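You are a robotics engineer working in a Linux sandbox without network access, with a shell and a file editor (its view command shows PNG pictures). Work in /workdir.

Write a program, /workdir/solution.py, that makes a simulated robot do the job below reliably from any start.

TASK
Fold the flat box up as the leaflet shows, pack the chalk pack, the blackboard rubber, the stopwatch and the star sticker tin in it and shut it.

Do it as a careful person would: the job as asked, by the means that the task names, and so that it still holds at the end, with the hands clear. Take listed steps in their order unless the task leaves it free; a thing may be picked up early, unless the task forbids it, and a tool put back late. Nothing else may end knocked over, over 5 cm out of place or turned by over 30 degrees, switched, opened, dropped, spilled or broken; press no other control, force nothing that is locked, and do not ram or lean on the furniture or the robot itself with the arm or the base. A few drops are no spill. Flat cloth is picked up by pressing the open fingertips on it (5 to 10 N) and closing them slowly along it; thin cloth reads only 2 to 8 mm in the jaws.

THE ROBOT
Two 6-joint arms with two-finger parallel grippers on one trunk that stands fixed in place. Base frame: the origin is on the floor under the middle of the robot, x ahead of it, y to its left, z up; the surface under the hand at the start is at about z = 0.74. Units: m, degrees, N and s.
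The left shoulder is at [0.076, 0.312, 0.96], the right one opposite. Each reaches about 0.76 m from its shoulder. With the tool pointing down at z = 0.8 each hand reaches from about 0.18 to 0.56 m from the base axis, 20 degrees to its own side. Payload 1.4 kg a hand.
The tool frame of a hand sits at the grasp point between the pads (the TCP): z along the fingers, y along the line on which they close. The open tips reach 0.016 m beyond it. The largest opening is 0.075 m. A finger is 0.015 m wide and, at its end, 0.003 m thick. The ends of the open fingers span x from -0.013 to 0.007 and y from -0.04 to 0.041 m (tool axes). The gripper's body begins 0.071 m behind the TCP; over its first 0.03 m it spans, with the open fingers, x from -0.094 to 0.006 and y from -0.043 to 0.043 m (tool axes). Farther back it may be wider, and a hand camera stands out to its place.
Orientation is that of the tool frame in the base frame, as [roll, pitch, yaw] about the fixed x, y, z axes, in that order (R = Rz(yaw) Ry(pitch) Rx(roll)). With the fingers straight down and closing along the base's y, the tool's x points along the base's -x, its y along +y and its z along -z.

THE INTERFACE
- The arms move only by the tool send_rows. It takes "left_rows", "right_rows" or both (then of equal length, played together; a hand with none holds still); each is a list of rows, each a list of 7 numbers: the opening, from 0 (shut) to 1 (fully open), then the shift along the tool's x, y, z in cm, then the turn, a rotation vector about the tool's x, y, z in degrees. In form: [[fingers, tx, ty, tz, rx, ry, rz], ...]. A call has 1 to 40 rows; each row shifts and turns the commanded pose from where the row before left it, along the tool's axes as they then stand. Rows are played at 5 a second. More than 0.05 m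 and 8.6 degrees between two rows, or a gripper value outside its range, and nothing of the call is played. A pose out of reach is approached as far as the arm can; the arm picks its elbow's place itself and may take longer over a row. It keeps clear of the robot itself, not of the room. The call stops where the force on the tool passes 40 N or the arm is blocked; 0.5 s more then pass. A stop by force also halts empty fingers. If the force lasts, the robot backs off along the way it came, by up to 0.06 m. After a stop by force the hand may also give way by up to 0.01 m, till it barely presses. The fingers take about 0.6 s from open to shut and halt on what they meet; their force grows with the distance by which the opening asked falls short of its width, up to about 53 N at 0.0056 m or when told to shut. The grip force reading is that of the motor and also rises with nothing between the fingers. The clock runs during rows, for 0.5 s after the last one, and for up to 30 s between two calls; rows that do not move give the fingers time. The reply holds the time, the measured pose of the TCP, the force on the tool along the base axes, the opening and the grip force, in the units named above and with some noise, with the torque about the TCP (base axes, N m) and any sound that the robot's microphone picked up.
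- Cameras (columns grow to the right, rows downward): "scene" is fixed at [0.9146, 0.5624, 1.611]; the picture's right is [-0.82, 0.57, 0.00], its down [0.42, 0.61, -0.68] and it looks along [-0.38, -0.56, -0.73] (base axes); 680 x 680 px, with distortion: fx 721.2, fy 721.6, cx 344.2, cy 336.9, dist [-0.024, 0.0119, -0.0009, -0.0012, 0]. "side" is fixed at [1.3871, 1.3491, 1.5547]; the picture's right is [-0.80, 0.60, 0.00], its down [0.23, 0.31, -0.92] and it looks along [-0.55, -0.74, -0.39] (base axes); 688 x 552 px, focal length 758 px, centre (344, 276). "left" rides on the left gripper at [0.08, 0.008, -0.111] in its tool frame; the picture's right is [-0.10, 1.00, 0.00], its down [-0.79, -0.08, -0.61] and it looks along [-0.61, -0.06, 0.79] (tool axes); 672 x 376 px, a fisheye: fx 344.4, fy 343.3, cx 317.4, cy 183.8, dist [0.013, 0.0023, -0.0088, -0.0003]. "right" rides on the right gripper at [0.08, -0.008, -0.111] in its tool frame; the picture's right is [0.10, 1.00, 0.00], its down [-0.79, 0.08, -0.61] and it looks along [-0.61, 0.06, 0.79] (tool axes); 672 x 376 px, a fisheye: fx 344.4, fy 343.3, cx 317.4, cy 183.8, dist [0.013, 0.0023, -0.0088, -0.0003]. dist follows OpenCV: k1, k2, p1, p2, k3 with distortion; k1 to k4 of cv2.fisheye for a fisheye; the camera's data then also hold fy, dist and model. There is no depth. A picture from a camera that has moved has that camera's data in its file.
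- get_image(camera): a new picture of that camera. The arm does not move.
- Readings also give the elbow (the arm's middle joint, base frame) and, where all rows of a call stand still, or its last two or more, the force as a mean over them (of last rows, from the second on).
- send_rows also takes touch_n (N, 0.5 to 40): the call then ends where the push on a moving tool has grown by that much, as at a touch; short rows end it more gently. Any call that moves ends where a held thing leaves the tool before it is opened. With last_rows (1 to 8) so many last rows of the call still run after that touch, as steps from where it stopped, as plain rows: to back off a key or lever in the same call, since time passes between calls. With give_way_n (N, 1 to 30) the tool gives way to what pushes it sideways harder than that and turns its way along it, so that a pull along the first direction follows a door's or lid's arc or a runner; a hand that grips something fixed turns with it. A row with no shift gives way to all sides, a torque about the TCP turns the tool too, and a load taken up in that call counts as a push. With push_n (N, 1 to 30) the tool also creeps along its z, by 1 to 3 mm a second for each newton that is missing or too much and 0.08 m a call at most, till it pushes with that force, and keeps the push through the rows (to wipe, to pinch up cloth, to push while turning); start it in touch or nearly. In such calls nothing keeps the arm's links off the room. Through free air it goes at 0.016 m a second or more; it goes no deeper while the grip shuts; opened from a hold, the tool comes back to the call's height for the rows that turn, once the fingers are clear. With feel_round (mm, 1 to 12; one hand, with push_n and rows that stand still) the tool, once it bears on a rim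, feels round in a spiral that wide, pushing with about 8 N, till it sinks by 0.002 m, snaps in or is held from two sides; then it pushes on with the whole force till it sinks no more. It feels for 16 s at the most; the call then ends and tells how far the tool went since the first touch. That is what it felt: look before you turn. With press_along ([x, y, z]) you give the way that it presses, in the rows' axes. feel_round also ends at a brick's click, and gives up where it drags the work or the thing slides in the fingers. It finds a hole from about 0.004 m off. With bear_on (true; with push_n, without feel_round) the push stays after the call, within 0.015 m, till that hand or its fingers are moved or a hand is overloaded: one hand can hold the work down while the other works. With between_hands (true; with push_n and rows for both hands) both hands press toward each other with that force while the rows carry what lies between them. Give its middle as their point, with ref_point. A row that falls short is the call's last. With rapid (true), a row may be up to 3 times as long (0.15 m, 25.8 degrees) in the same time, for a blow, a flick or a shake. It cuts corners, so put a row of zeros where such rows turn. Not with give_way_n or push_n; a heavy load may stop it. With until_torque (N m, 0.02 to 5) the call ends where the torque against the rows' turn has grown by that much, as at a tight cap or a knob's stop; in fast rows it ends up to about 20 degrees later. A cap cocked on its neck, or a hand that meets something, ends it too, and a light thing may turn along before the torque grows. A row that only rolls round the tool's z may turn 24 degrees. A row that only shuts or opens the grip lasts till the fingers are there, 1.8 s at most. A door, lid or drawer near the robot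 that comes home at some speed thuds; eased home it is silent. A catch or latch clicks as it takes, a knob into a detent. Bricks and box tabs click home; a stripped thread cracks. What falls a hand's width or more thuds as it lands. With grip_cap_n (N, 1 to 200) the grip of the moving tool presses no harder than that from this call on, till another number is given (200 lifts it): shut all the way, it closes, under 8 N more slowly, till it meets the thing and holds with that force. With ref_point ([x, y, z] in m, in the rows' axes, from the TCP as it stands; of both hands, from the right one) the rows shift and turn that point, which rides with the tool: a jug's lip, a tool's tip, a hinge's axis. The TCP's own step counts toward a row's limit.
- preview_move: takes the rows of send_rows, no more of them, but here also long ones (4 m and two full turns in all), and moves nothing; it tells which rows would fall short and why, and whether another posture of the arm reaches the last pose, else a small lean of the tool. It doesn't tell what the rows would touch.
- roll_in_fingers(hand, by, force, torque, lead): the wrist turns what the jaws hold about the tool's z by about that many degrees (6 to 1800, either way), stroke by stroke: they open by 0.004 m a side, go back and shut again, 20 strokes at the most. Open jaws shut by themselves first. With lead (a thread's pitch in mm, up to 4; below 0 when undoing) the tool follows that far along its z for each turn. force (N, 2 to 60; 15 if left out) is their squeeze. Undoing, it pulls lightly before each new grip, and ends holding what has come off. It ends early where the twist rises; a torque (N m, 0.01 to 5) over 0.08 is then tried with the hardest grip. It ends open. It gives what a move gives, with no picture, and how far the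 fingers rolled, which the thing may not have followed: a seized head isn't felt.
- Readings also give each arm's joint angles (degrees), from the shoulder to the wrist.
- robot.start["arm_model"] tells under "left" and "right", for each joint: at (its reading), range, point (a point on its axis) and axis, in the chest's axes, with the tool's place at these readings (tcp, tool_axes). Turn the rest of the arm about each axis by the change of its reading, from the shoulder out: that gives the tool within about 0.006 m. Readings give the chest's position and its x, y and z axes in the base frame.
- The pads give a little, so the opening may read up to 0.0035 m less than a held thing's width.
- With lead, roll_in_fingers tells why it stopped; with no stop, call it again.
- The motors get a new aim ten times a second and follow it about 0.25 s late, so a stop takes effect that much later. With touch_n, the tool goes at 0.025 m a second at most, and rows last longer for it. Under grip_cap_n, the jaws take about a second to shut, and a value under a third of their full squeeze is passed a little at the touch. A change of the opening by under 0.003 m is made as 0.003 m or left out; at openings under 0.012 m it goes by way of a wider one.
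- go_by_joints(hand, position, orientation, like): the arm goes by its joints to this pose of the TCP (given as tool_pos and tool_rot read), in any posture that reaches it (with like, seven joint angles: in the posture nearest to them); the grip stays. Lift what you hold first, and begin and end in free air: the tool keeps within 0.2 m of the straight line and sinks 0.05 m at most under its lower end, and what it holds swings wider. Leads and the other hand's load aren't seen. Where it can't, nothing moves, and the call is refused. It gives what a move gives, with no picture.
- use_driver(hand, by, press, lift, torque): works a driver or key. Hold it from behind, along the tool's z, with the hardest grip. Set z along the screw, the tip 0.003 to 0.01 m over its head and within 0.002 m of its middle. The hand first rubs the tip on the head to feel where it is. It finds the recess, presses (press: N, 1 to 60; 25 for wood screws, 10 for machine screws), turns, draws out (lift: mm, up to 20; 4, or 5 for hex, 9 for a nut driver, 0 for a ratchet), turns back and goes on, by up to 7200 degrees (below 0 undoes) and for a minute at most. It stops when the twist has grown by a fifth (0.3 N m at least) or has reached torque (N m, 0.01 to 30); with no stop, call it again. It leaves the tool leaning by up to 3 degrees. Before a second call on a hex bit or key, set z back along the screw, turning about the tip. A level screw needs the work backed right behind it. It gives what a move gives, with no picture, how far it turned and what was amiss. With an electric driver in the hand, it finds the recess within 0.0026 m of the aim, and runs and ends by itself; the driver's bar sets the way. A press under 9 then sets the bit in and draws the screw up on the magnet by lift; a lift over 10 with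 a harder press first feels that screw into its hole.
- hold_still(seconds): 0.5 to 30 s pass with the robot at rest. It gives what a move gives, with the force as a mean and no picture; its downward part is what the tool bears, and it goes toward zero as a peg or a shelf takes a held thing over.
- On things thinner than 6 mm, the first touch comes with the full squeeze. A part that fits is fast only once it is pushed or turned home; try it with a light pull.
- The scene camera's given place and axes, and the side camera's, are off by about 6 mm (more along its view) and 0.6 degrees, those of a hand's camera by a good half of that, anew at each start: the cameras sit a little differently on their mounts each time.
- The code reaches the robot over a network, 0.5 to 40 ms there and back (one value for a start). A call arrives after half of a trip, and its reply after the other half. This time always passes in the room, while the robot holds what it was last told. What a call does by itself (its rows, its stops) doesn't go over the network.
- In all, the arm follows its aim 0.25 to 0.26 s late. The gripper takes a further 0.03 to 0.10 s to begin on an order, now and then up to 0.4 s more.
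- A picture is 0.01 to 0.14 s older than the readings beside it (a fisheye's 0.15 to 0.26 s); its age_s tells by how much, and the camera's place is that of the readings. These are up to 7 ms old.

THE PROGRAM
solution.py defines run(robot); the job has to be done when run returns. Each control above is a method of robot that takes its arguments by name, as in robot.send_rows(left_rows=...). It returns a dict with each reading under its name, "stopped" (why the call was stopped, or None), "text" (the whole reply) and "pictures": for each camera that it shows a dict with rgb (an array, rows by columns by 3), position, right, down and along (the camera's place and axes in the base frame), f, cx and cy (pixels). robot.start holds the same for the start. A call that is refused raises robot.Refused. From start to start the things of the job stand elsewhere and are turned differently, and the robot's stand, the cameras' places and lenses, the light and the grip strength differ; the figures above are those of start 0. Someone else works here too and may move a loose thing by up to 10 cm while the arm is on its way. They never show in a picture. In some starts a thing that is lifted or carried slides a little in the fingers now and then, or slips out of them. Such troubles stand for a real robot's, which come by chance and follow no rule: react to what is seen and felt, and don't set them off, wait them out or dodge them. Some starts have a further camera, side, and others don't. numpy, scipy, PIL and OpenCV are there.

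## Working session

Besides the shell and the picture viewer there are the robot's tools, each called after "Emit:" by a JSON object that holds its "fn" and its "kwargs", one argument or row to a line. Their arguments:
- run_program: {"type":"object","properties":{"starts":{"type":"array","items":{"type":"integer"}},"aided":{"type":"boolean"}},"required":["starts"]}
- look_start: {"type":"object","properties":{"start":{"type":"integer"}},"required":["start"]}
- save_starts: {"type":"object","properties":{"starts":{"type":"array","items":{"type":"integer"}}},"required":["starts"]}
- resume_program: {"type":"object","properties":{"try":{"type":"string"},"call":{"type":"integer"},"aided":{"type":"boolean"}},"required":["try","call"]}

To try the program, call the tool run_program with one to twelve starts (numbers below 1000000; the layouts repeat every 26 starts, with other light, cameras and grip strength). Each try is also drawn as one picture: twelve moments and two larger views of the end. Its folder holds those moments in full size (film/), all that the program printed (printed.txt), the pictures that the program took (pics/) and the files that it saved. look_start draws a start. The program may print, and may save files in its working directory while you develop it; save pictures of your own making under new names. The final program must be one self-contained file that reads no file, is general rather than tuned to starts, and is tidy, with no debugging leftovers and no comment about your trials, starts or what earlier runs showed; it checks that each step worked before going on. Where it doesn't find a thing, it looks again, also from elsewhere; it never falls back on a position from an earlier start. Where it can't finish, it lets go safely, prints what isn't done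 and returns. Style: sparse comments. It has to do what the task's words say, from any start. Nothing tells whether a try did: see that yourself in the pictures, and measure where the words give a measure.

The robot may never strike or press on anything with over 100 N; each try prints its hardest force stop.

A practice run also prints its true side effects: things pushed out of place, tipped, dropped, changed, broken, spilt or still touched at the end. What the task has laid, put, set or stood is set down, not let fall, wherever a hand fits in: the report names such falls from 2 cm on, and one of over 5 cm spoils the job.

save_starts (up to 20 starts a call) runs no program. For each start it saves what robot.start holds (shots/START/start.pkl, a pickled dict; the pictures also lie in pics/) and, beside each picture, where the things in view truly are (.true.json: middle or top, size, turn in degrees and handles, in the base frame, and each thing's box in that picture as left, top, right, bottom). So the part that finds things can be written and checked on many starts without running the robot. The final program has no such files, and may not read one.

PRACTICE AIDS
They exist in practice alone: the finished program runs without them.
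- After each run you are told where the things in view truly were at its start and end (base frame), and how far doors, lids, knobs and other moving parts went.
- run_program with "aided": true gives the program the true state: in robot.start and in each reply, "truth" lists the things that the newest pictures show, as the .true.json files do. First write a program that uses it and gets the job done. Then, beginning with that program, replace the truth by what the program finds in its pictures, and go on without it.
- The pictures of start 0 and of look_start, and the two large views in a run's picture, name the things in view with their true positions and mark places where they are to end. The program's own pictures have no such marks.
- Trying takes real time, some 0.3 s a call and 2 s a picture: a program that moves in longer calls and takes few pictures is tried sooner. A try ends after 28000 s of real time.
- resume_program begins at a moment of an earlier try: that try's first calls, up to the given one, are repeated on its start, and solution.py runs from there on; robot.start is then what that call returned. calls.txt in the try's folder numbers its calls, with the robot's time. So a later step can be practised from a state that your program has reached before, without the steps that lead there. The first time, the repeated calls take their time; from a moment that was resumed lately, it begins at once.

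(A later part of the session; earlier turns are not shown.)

```bash
cd /workdir && cat core.py job.py
```

```text
import copy
import heapq
import re
from collections import Counter
from contextlib import suppress
from itertools import islice, product

import numpy as np
import cv2
from scipy import ndimage
from scipy.optimize import least_squares
from scipy.spatial.transform import Rotation

X, Y, Z = np.eye(3)
MM = 0.001


def turn(axis, degrees):
    return spin(np.asarray(axis, float) * np.radians(degrees))


def spin(v):
    return cv2.Rodrigues(np.asarray(v, float))[0]


def unspin(R):
    return Rotation.from_matrix(R).as_rotvec()


def unit(v):
    return v / np.linalg.norm(v, axis=-1, keepdims=True)


def heading(degrees):
    return np.array([np.cos(np.radians(degrees)), np.sin(np.radians(degrees)), 0])


def wrap(degrees, period=360):
    return (degrees + period / 2) % period - period / 2


def attitude(camera, lean=0, toward=0):
    """Fingers down, camera side at one azimuth, then the wrist leaning toward another."""
    upright = np.column_stack([heading(camera), heading(camera - 90), -Z])
    return turn(heading(toward + 90), lean) @ upright


# ---------------------------------------------------------------- arm model

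LOW = np.radians([-148, -88, 2, -88, 2, -118])
HIGH = np.radians([173, 118, 175, 88, 178, 118])
UPPER, FORE, CRANK = 0.264, np.hypot(0.245, 0.06), np.arctan2(0.06, 0.245)
STRAIGHTEST = np.radians(31)  # a straighter elbow makes the arm unsteady and its force reading wild
WRIST = np.array([0.044, 0, 0.1663])
STIFFNESS = np.array([80, 80, 80, 20, 12, 12.0])
BACKLASH = np.radians([0.2, 0.7, 0.5, 0.3, 0.35, 0.35])
TIP = np.array([0, 0, 0.0145])
SPAN = 0.075


def forward(side, q):
    """TCP, tool axes, and a point on and the axis of each joint; side is 1 for the left arm."""
    q = np.moveaxis(q, -1, 0)[..., None]
    out = X * np.cos(q[0]) - side * Y * np.sin(q[0])
    across = Y * np.cos(q[0]) + side * X * np.sin(q[0])

    def link(pitch):
        return out * np.cos(pitch) - Z * np.sin(pitch)

    base = 0 * out + [0.06, 0.3 * side, 0.96]
    shoulder = base + 0.02 * out
    elbow = shoulder + UPPER * link(q[1] - np.pi / 2)
    knuckle = elbow + FORE * link(q[1] + q[2] - np.pi / 2 - CRANK)
    pitch = q[1] + q[2] + q[3] - np.pi / 2
    ahead, under = link(pitch), link(pitch + np.pi / 2)
    wrist = knuckle + 0.074 * ahead
    z = ahead * np.sin(q[4]) - side * across * np.cos(q[4])
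    y = across * np.sin(q[4]) + side * ahead * np.cos(q[4])
    c, s = np.cos(q[5]), -side * np.sin(q[5])
    R = np.stack([c * under + s * y, c * y - s * under, z], -1)
    points = np.stack([base, shoulder, elbow, knuckle, wrist, wrist], -2)
    axes = np.stack([0 * out - side * Z, across, across, across, -side * under, -side * z], -2)
    return wrist + R @ WRIST, R, points, axes


def inverse(side, p, R):
    """Joint angles and the margin in degrees to the nearest limit, for any stack of poses."""
    d = p - R @ WRIST - [0.06, 0.3 * side, 0.96]
    azimuth = np.arctan2(d[..., 1], d[..., 0])
    out = np.stack([np.cos(azimuth), np.sin(azimuth), 0 * azimuth], -1)
    across = np.stack([-out[..., 1], out[..., 0], 0 * azimuth], -1)
    x, z = R[..., 0], R[..., 2]
    pitch = np.arctan2(-z[..., 2], (z * out).sum(-1))
    r = np.hypot(d[..., 0], d[..., 1]) - 0.02 - 0.074 * np.cos(pitch)
    h = d[..., 2] + 0.074 * np.sin(pitch)
    cosine = (r * r + h * h - UPPER ** 2 - FORE ** 2) / (2 * UPPER * FORE)
    bend = np.arccos(np.clip(cosine, -1, 1))
    lift = np.arctan2(r, h) - np.arctan2(FORE * np.sin(bend), UPPER + FORE * np.cos(bend))
    under = -out * np.sin(pitch)[..., None] - Z * np.cos(pitch)[..., None]
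    roll = np.arctan2((np.cross(z, under) * x).sum(-1), (under * x).sum(-1))
    q = np.stack([-side * azimuth, lift, bend + CRANK, pitch + np.pi / 2 - lift - bend - CRANK,
                  np.arccos(np.clip(-side * (z * across).sum(-1), -1, 1)), -side * roll], -1)
    margin = np.degrees(np.minimum(q - LOW, HIGH - q).min(-1))
    stretch = np.where(cosine < 1, np.degrees(bend) - 20, -20 - 200 * (cosine - 1))
    return q, np.minimum(margin, stretch)


def push_torques(side, q, point, force):
    _, _, points, axes = forward(side, q)
    return (np.cross(point[..., None, :] - points, force[..., None, :]) * axes).sum(-1)


def weight_torques(side, q):
    p, R, points, axes = forward(side, q)
    centres = np.concatenate([(points[..., 1:5, :] + points[..., 2:, :]) / 2, (p + R @ [-0.04, 0, -0.09])[..., None, :]], -2)
    levers = (np.cross(centres[..., None, :, :] - points[..., None, :], -Z) * axes[..., None, :]).sum(-1)
    return np.triu(levers, -1) @ (9.81 * np.array([1.3, 1.0, 0.45, 0.4, 0.8]))


class GiveUp(Exception):
    pass


    """A step was cut short, or things were not as it took them to be."""


class Short(Again):
    """The robot would not go all the way."""


class Aim:
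    """Where the tool's point `at` is to be, with the opening and the force to push with."""

    def __init__(self, p, R, width=0.0, force=(0, 0, 0), at=TIP):
        self.p, self.R, self.width = np.array(p, float), R, width
        self.force, self.at = np.array(force, float), np.array(at, float)

    @property
    def tcp(self):
        return self.p - self.R @ self.at

    def but(self, by=(0, 0, 0), **changes):
        fields = dict(vars(self), **changes)
        return Aim(**dict(fields, p=fields['p'] + np.asarray(by)))

    def toward(self, goal, step, degrees):
        start = self.tcp + self.R @ goal.at
        w = unspin(self.R.T @ goal.R)
        n = int(np.ceil(max(np.linalg.norm(goal.p - start) / step, np.degrees(np.linalg.norm(w)) / degrees,
                            np.linalg.norm(goal.force - self.force) / 6, 0.5)))
        return [Aim(start + (goal.p - start) * t, self.R @ spin(w * t), self.width + (goal.width - self.width) * t,
                    self.force + (goal.force - self.force) * t, goal.at) for t in np.arange(1, n + 1) / n]


def camera_pose(picture):
    return np.array(picture['position']), np.column_stack([picture[k] for k in ('right', 'down', 'along')])


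class Arm:
    def __init__(self, bot, name):
        self.bot, self.name = bot, name
        self.side = 1 if name == 'left' else -1
        self.busy, self.load = False, np.zeros((0, 3))  # the load's outline in the tool's axes
        self.wall = -0.49  # how far to the right the arm may go; more once the table is seen to go on there
        self.errors = np.zeros(18)  # joint offsets, the camera's shift and turn, the joints' sag per N m
        self.adopt(self.width)
        picture = bot.reply.get('pictures', {}).get(name)
        if picture:
            (p, R), (position, axes) = self.read_pose(), camera_pose(picture)
            self.mount = R.T @ (position - p), R.T @ axes

    def read(self, key):
        return np.array(self.bot.reply[f'{self.name}_{key}'])

    @property
    def width(self):
        return float(self.read('grip_width'))

    def read_pose(self):
        return self.read('tool_pos'), Rotation.from_euler('xyz', self.read('tool_rot'), degrees=True).as_matrix()

    def joints(self):
        return inverse(self.side, *self.read_pose())[0]

    def offsets(self, q):
        return self.errors[:6] + self.errors[12:] * weight_torques(self.side, q)

    def pose(self):
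        q = self.joints()
        return forward(self.side, q + self.offsets(q))[:2]

    def joints_of(self, camera):
        R = camera[1] @ self.mount[1].T
        return inverse(self.side, camera[0] - R @ self.mount[0], R)[0]

    def mounted(self, errors):
        return self.mount[0] + errors[6:9], spin(errors[9:12]) @ self.mount[1]

    def camera(self, q, errors):
        p, R = forward(self.side, q + errors[:6] + errors[12:] * weight_torques(self.side, q))[:2]
        position, axes = self.mounted(errors)
        return p + R @ position, R @ axes

    def tip(self, at=TIP):
        p, R = self.pose()
        return p + R @ at

    def adopt(self, width):
        """Take the measured pose as the commanded one, as the robot does after a stop."""
        self.q, self.slack, self.bias = self.joints(), np.zeros(6), np.zeros(6)
        self.command = self.read_pose()
        self.aim = Aim(self.tip(), self.pose()[1], width)

    def motor_joints(self, q):
        return q - self.offsets(q - self.errors[:6])

    def command_for(self, aim):
        true = inverse(self.side, aim.tcp, aim.R)[0]
        q = self.motor_joints(true)
        self.slack = np.clip(self.slack + (q - self.q) / np.radians(0.25), -1, 1)
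        self.q, self.aim = q, aim
        torques = push_torques(self.side, true, aim.p, aim.force)
        q = q + self.slack * BACKLASH + self.bias + torques / STIFFNESS
        q += max(STRAIGHTEST - q[2], 0) * np.array([0, -0.49, 1, -0.51, 0, 0])
        return forward(self.side, q + np.clip(np.clip(q, LOW + 0.025, HIGH - 0.025) - q, -0.2, 0.2))[:2]

    def trace(self, aims, step, degrees):
        path = [self.aim]
        for aim in aims:
            path += path[-1].toward(aim, step, degrees)
        return path[1:]

    def move(self, *aims, **options):
        self.bot.move({self: aims}, **options)

    def insist(self, most):
        """Lean against whatever holds the soft joints back, by up to `most` N."""
        cap = most * np.array([0.5, 0.5, 0.4, 0.25, 0.18, 0.06]) / STIFFNESS
        self.bias = np.clip(self.bias + 0.7 * (self.q - self.joints()), -cap, cap)

    def follow(self, *aims, stride=2, most=8, **options):
        for i in range(0, len(aims), stride):
            self.move(*aims[i:i + stride], **options)
            self.insist(most)

    def settle(self, within=0.005):
        """Nudge a free hand to its aim; friction stops it short."""
        for _ in range(2):
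            if np.linalg.norm(self.tip(self.aim.at) - self.aim.p) > within and not self.aim.force.any():
                self.insist(5)
                self.move(self.aim)
        self.relax()

    def relax(self):
        self.bias = np.zeros(6)


class Bot:
    def __init__(self, robot):
        self.robot, self.reply, self.clicks = robot, robot.start, 0
        self.left, self.right = Arm(self, 'left'), Arm(self, 'right')

    def call(self, control, **arguments):
        reply = getattr(self.robot, control)(**arguments)
        self.clicks += ' '.join(re.findall('heard.*', reply['text'])).count('click')
        if 'left_tool_pos' in reply:
            self.reply = reply
        return reply

    def wait(self, seconds):
        while seconds >= 0.5:
            self.call('hold_still', seconds=float(min(seconds, 30)))
            seconds -= 30

    def rows(self, paths):
        """Per row, each arm's numbers and the state that they leave it in."""
        rows = []
        for i in range(max(map(len, paths.values()))):
            goals = {arm: arm.command_for(path[min(i, len(path) - 1)]) for arm, path in paths.items()}
            steps = {arm: (p - arm.command[0], unspin(arm.command[1].T @ R)) for arm, (p, R) in goals.items()}
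            n = int(np.ceil(max(max(np.linalg.norm(d) / 0.048, np.linalg.norm(w) / 0.145, 1) for d, w in steps.values())))
            for _ in range(n):
                rows.append({})
                for arm, (d, w) in steps.items():
                    p, R = arm.command
                    grip = float(np.clip(arm.aim.width / SPAN, 0, 1))
                    arm.command = p + d / n, R @ spin(w / n)
                    rows[-1][arm] = [grip, *(100 * R.T @ d / n).tolist(), *np.degrees(w / n).tolist()], dict(vars(arm))
        return rows

    def move(self, aims, step=0.02, degrees=6, persist=0, **options):
        """Play the paths together, as far as they are in reach; `persist` times, go on after a stop."""
        def named(rows):
            return {f'{arm.name}_rows': [row[arm][0] for row in rows] for arm in aims}

        played = {arm: (None, dict(vars(arm))) for arm in aims}
        rows = self.rows({arm: arm.trace(path, step, degrees) for arm, path in aims.items()})
        for i in range(0, len(rows), 40):
            part = rows[i:i + 40]
            text = self.call('preview_move', **named(part))['text']
            short = [int(n) for n in re.findall(r'fall short\D*(\d+)', text)]
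            part = part[:max(min(short) - 1, 0)] if short else part
            if part:
                played = part[-1]
                stopped = self.call('send_rows', **named(part), **options)['stopped']
                if stopped:
                    goals = {arm: [arm.aim] for arm in (self.left, self.right) if arm.busy or arm in aims}
                    for arm in self.left, self.right:
                        arm.adopt((played[arm][1]['aim'] if arm in aims else arm.aim).width)
                    if persist:
                        return self.move(goals, step, degrees, persist - 1, **options)
                    raise Again(stopped)
            if short:
                for arm in aims:
                    vars(arm).update(played[arm][1])
                raise Short(text)


# ---------------------------------------------------------------- choosing moves

HOVER = 0.06 * Z


def natural(arm, p, lean=0, twist=0):
    """The camera and the lean toward the arm's own base."""
    inward = np.degrees(np.arctan2(0.3 * arm.side - p[1], 0.06 - p[0]))
    return attitude(inward + twist, lean, inward)


def lean_of(aim):
    return np.degrees(np.arccos(np.clip(-aim.R[2, 2], -1, 1)))


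def margins(arm, paths, obstacles=(), other=None):
    """The least room along each of some equally long paths."""
    sweep = Sweep(arm, [aim for path in paths for aim in path])
    room = np.min([sweep.room] + [sweep.gap_from(thing) for thing in obstacles], 0)
    if other:
        room = np.minimum(room, sweep.gap_to(other))
    return room.reshape(len(paths), -1).min(1)


def about(aim, p, axis, degrees):
    Q = turn(axis, degrees)
    return aim.but(p=p + Q @ (aim.p - p), R=Q @ aim.R)


def carried(aim, old, new):
    Q = turn(Z, new.yaw - old.yaw)
    return aim.but(p=new.origin + Q @ (aim.p - old.origin), R=Q @ aim.R)


def between(old, new, share):
    return old.at(old.origin + (new.origin - old.origin) * share, old.yaw + wrap(new.yaw - old.yaw) * share)


def slack(aim):
    return aim.but(force=np.zeros(3))


def backed(aim, distance, **changes):
    return slack(aim).but(-distance * aim.R[:, 2], **changes)


def widths(aim, *mm):
    return [aim.but(width=w * MM) for w in mm]


# ---------------------------------------------------------------- looking


class Station:
    """The robot with what it knows of the box, the table and the tray."""

    def __init__(self, robot):
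        self.bot = Bot(robot)
        self.arms = self.left, self.right = self.bot.left, self.bot.right
        self.box = Box([0.4, -0.1, TABLE], -120)
        self.scene = View(robot.start['pictures']['scene'])
        self.lenses = {arm: View(robot.start['pictures'][arm.name]) for arm in self.arms}
        self.table = self.tray = self.kept_free = None
        self.outcomes, self.goes = [{}], Counter()
        self.chance = np.random.default_rng(0)

    def other(self, arm):
        return self.right if arm is self.left else self.left

    @property
    def around(self):
        return [thing for thing in (self.table, self.tray and Grown(self.tray, 0.012)) if thing]

    def go(self, goals, *more):
        berth = 0
        for chance in (None, self.chance, self.chance, self.chance):
            try:
                if travel(self.bot, goals, [self.box, *self.around, *more], berth, chance):
                    return
            except Short as reason:
                self.note(reason)
                berth = 0.03
        raise Again('no free way for the arms')

    def note(self, *what):
        pass

    def scene_view(self):
        view = View(self.bot.call('get_image', camera='scene')['pictures']['scene'])
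        view.pose = self.scene.pose
        return view

    def hand_view(self, arm):
        self.bot.wait(0.5)
        view = View(self.bot.call('get_image', camera=arm.name)['pictures'][arm.name])
        view.joints = arm.joints_of(view.pose)
        view.pose = arm.camera(view.joints, arm.errors)
        return view

    def in_sight(self, arm, aims, points):
        """How many of the points the hand's camera has in its picture, clear of the fingers, at each aim."""
        lens, counts = self.lenses[arm], []
        for aim in aims:
            pose = aim.tcp + aim.R @ arm.mount[0], aim.R @ arm.mount[1]
            u, v = (lens.project(points, pose) / lens.rgb.shape[1::-1]).T
            near = np.linalg.norm(points - pose[0], axis=1) < 0.45
            counts.append((near & (np.abs(u - 0.5) < 0.47) & (v > 0.03) & (v < 0.7)).sum())
        return np.array(counts)

    def viewpoints(self, arm, points, height=0.08):
        """Poses from which the hand's camera shows a good part of the points, the best first."""
        aims = []
        for _ in range(700):
            p = np.r_[points.mean(0)[:2] + self.chance.uniform(-0.22, 0.22, 2), TABLE + height + self.chance.uniform(0, 0.11)]
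            aims.append(Aim(p, attitude(*self.chance.uniform(0, [360, 35, 360])), 0 if len(arm.load) else SPAN))
        free = margins(arm, [[aim] for aim in aims], [Grown(thing, 0.015) for thing in [self.box, *self.around]]) > 0.022
        aims = [aim for aim, ok in zip(aims, free) if ok and aim.p[0] > 0.2]
        counts = self.in_sight(arm, aims, points)
        return [aims[i] for i in np.argsort(-counts) if counts[i] > 0.45 * counts.max()]

    def stand_aside(self, points, arms=None):
        """Park the arms where they hide least of the points from the scene camera."""
        eye, goals = self.scene.pose[0], {}
        for arm in arms or self.arms:
            places = parking(arm)[:3]
            balls = Sweep(arm, places).balls
            shadows = eye + (balls - eye) * ((eye[2] - TABLE) / (eye[2] - balls[..., 2:]))
            hidden = (np.linalg.norm(shadows[:, :, None] - points, axis=-1).min(1) < 0.07).mean(1)
            there = np.array([np.linalg.norm(place.p - arm.aim.p) < 0.01 for place in places])
            goals[arm] = places[np.argmin(hidden + [0.04, 0, 0.06] - 0.07 * there)]
        self.go(goals)

    def chart(self, views):
        self.table = Table(views, self.box, self.tray)
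        self.right.wall = min(self.right.wall, self.table.right_end - 0.035)

    def find_blank(self):
        """Look for the flat blank with the scene camera, and with the hands' if that fails."""
        views = [self.scene]
        for attempt in range(5):
            if attempt:
                arm = self.arms[attempt % 2]
                self.go({arm: parking(arm)[1 + attempt // 2].but(R=natural(arm, parking(arm)[1 + attempt // 2].p))})
                views.append(self.hand_view(arm))
            else:
                self.stand_aside(edge_points(self.box))
                views.append(self.scene_view())
            box = search(views[-1], Box([0.4, 0, TABLE], 0), 0.36, range(0, 360, 2))[1]
            pose = views[-1].pose
            good, views[-1].pose = Fix(views[-1], box).good, pose
            if good:
                self.box, self.tray = box, TRAY.at((0.5, 0.1, TABLE), 0).found(views, 0.55)[0]
                self.chart(views)
                return views
        raise GiveUp('the flat box is nowhere to be seen')

    def tour(self, arm, count=9):
        """Picture the flat blank from postures that differ as much as they can."""
        aims = self.viewpoints(arm, edge_points(self.box))
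        joints = np.array([inverse(arm.side, aim.tcp, aim.R)[0] for aim in aims]) * [2, 1.5, 1.5, 1, 1.3, 0.6]
        chosen = [0] if aims else []
        while len(chosen) < min(count, len(aims)):
            chosen.append(np.linalg.norm(joints[:, None] - joints[chosen], axis=-1).min(1).argmax())
        fixes = []
        while chosen:
            nearest = min(chosen, key=lambda i: np.abs(inverse(arm.side, aims[i].tcp, aims[i].R)[0] - arm.q).max())
            chosen.remove(nearest)
            with suppress(Again):
                self.go({arm: aims[nearest]})
                view = self.hand_view(arm)
                fixes.append((view.joints, Fix(view, self.box)))
        self.stand_aside(edge_points(self.box), [arm])
        return fixes

    def survey(self):
        """Find the blank, and use it to learn where the hands and the cameras really are."""
        given = self.scene.pose
        for _ in range(3):
            self.scene.pose = given
            views = self.find_blank()
            fixes = {arm: self.tour(arm) for arm in self.arms}
            scene = self.scene_view()
            now = search(scene, self.box, 0.12, range(-20, 21, 2))[1]
            before = search(views[1], self.box, 0.04, range(-4, 5, 2))[1]
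            if np.linalg.norm(now.origin - before.origin) > 0.007 or min(sum(f.good for _, f in own) for own in fixes.values()) < 5:
                continue
            self.box = calibrate(self.box, Fix(scene, now), fixes)
            for arm, own in fixes.items():
                arm.aim = Aim(arm.tip(), arm.pose()[1], SPAN)
                for q, fix in own:
                    fix.view.pose = arm.camera(q, arm.errors)
                    views.append(fix.view)
            Q = turn(Z, self.box.yaw - now.yaw)
            scene.pose = self.box.origin + Q @ (given[0] - now.origin), Q @ given[1]
            resect(scene, self.box, SCENE_DOUBT, (8, 5, 3, 3))
            views[0].pose = views[1].pose = scene.pose
            self.scene, self.tray = scene, self.tray.found(views + [scene], 0.15)[0]
            self.chart(views + [scene])
            return
        raise GiveUp('the cameras could not be squared with the flat box')

    def box_view(self, arm=None):
        view = self.hand_view(arm) if arm else self.scene_view()
        balls = np.concatenate([arm_balls(own.side, own.joints(), np.array(own.width)) for own in self.arms])
        return view.hidden_by(balls, np.tile(RADII, 2) + 0.025)

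    def glance(self):
        return [self.box_view()] + [self.box_view(arm) for arm in self.arms
                                    if self.in_sight(arm, [arm.aim], edge_points(self.box))[0] > 20]

    def expect(self, *outcomes):
        """In each outcome, the likeliest first, folds come to some angle give or take some degrees; its first fold matters most."""
        self.outcomes = outcomes
        self.box = self.box.folded({name: angle for name, (angle, _) in outcomes[0].items()})

    def fit(self, views, place):
        """The outcome that fits best: the share of its edges that were found, the box, and what is still vague."""
        fits = []
        for rank, folds in enumerate(self.outcomes):
            doubts = {name: doubt for name, (_, doubt) in folds.items() if doubt}
            box, score, share, spread = track(views, place.folded({name: angle for name, (angle, _) in folds.items()}), doubts)
            vague = [name for name in list(doubts)[:1] if spread[name] > max(3, doubts[name] / 8)]
            fits.append((score - 2 * rank, share, box, vague if spread['place'] < 2 else NAMES))
        best, share, box, vague = max(fits, key=lambda fit: fit[0])
        rivals = [rival for score, _, rival, _ in fits if score > best - 6]
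        return share, box, vague + [name for name in NAMES if any(abs(rival.angles[name] - box.angles[name]) > 20 for rival in rivals)]

    def refind(self, view, radius):
        """Search one view for a box that isn't where it was; its lid may have been bent as well."""
        bent = {name: (self.box.angles[name], 12) for name in family('back') if self.box.angles[name]}
        self.outcomes = [folds | bent | folds for folds in self.outcomes]
        turns = min(round(300 * radius), 180)
        return self.fit([view], search(view, self.box, radius, range(-turns, turns, 2))[1])

    def look(self):
        """Find the box and its doubtful folds anew, from elsewhere if need be."""
        views, closer = self.glance(), 0
        for attempt in range(9):
            share, box, vague = self.fit(views, self.box)
            if share < 0.6 and attempt:
                share, box, _ = self.refind(views[-1], 0.11 + 0.04 * attempt)
                views, vague, closer = views[-1:], NAMES, 0
            if share > 0.6:
                self.box = box
                if not vague or closer == 2:
                    self.outcomes = [{}]
                    return
            with suppress(Again):
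                if attempt == 0 or share < 0.6 and attempt % 3 == 0:
                    self.stand_aside(edge_points(self.box))
                    views = views[1:] + [self.box_view()]
                else:
                    arm, closer = self.arms[attempt % 2], closer + 1
                    for aim in self.viewpoints(arm, edge_points(self.box, vague), 0.08 if share > 0.6 else 0.19)[:1]:
                        self.go({arm: aim})
                        views.append(self.box_view(arm))
        raise GiveUp('the box is out of sight')

    def approach(self, goals, *more):
        """Go to where a step begins, and make sure that the box has stayed where it was."""
        self.go(goals, *more)
        self.confirm(goals, *more)

    def confirm(self, goals, *more):
        arm = max(goals, key=lambda arm: self.in_sight(arm, [arm.aim], edge_points(self.box))[0])
        edges = Edges(self.box_view(arm), self.box).match(4)
        if edges.found.sum() < 0.55 * edges.seen.sum() + 4:
            before = self.box
            self.look()
            if np.abs(before.local(self.box.point((0, 100, 0))) - [0, 100, 0]).max() > 3 or abs(before.yaw - self.box.yaw) > 1.5:
                raise Again('the box has moved')
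            self.go(goals, *more)
```

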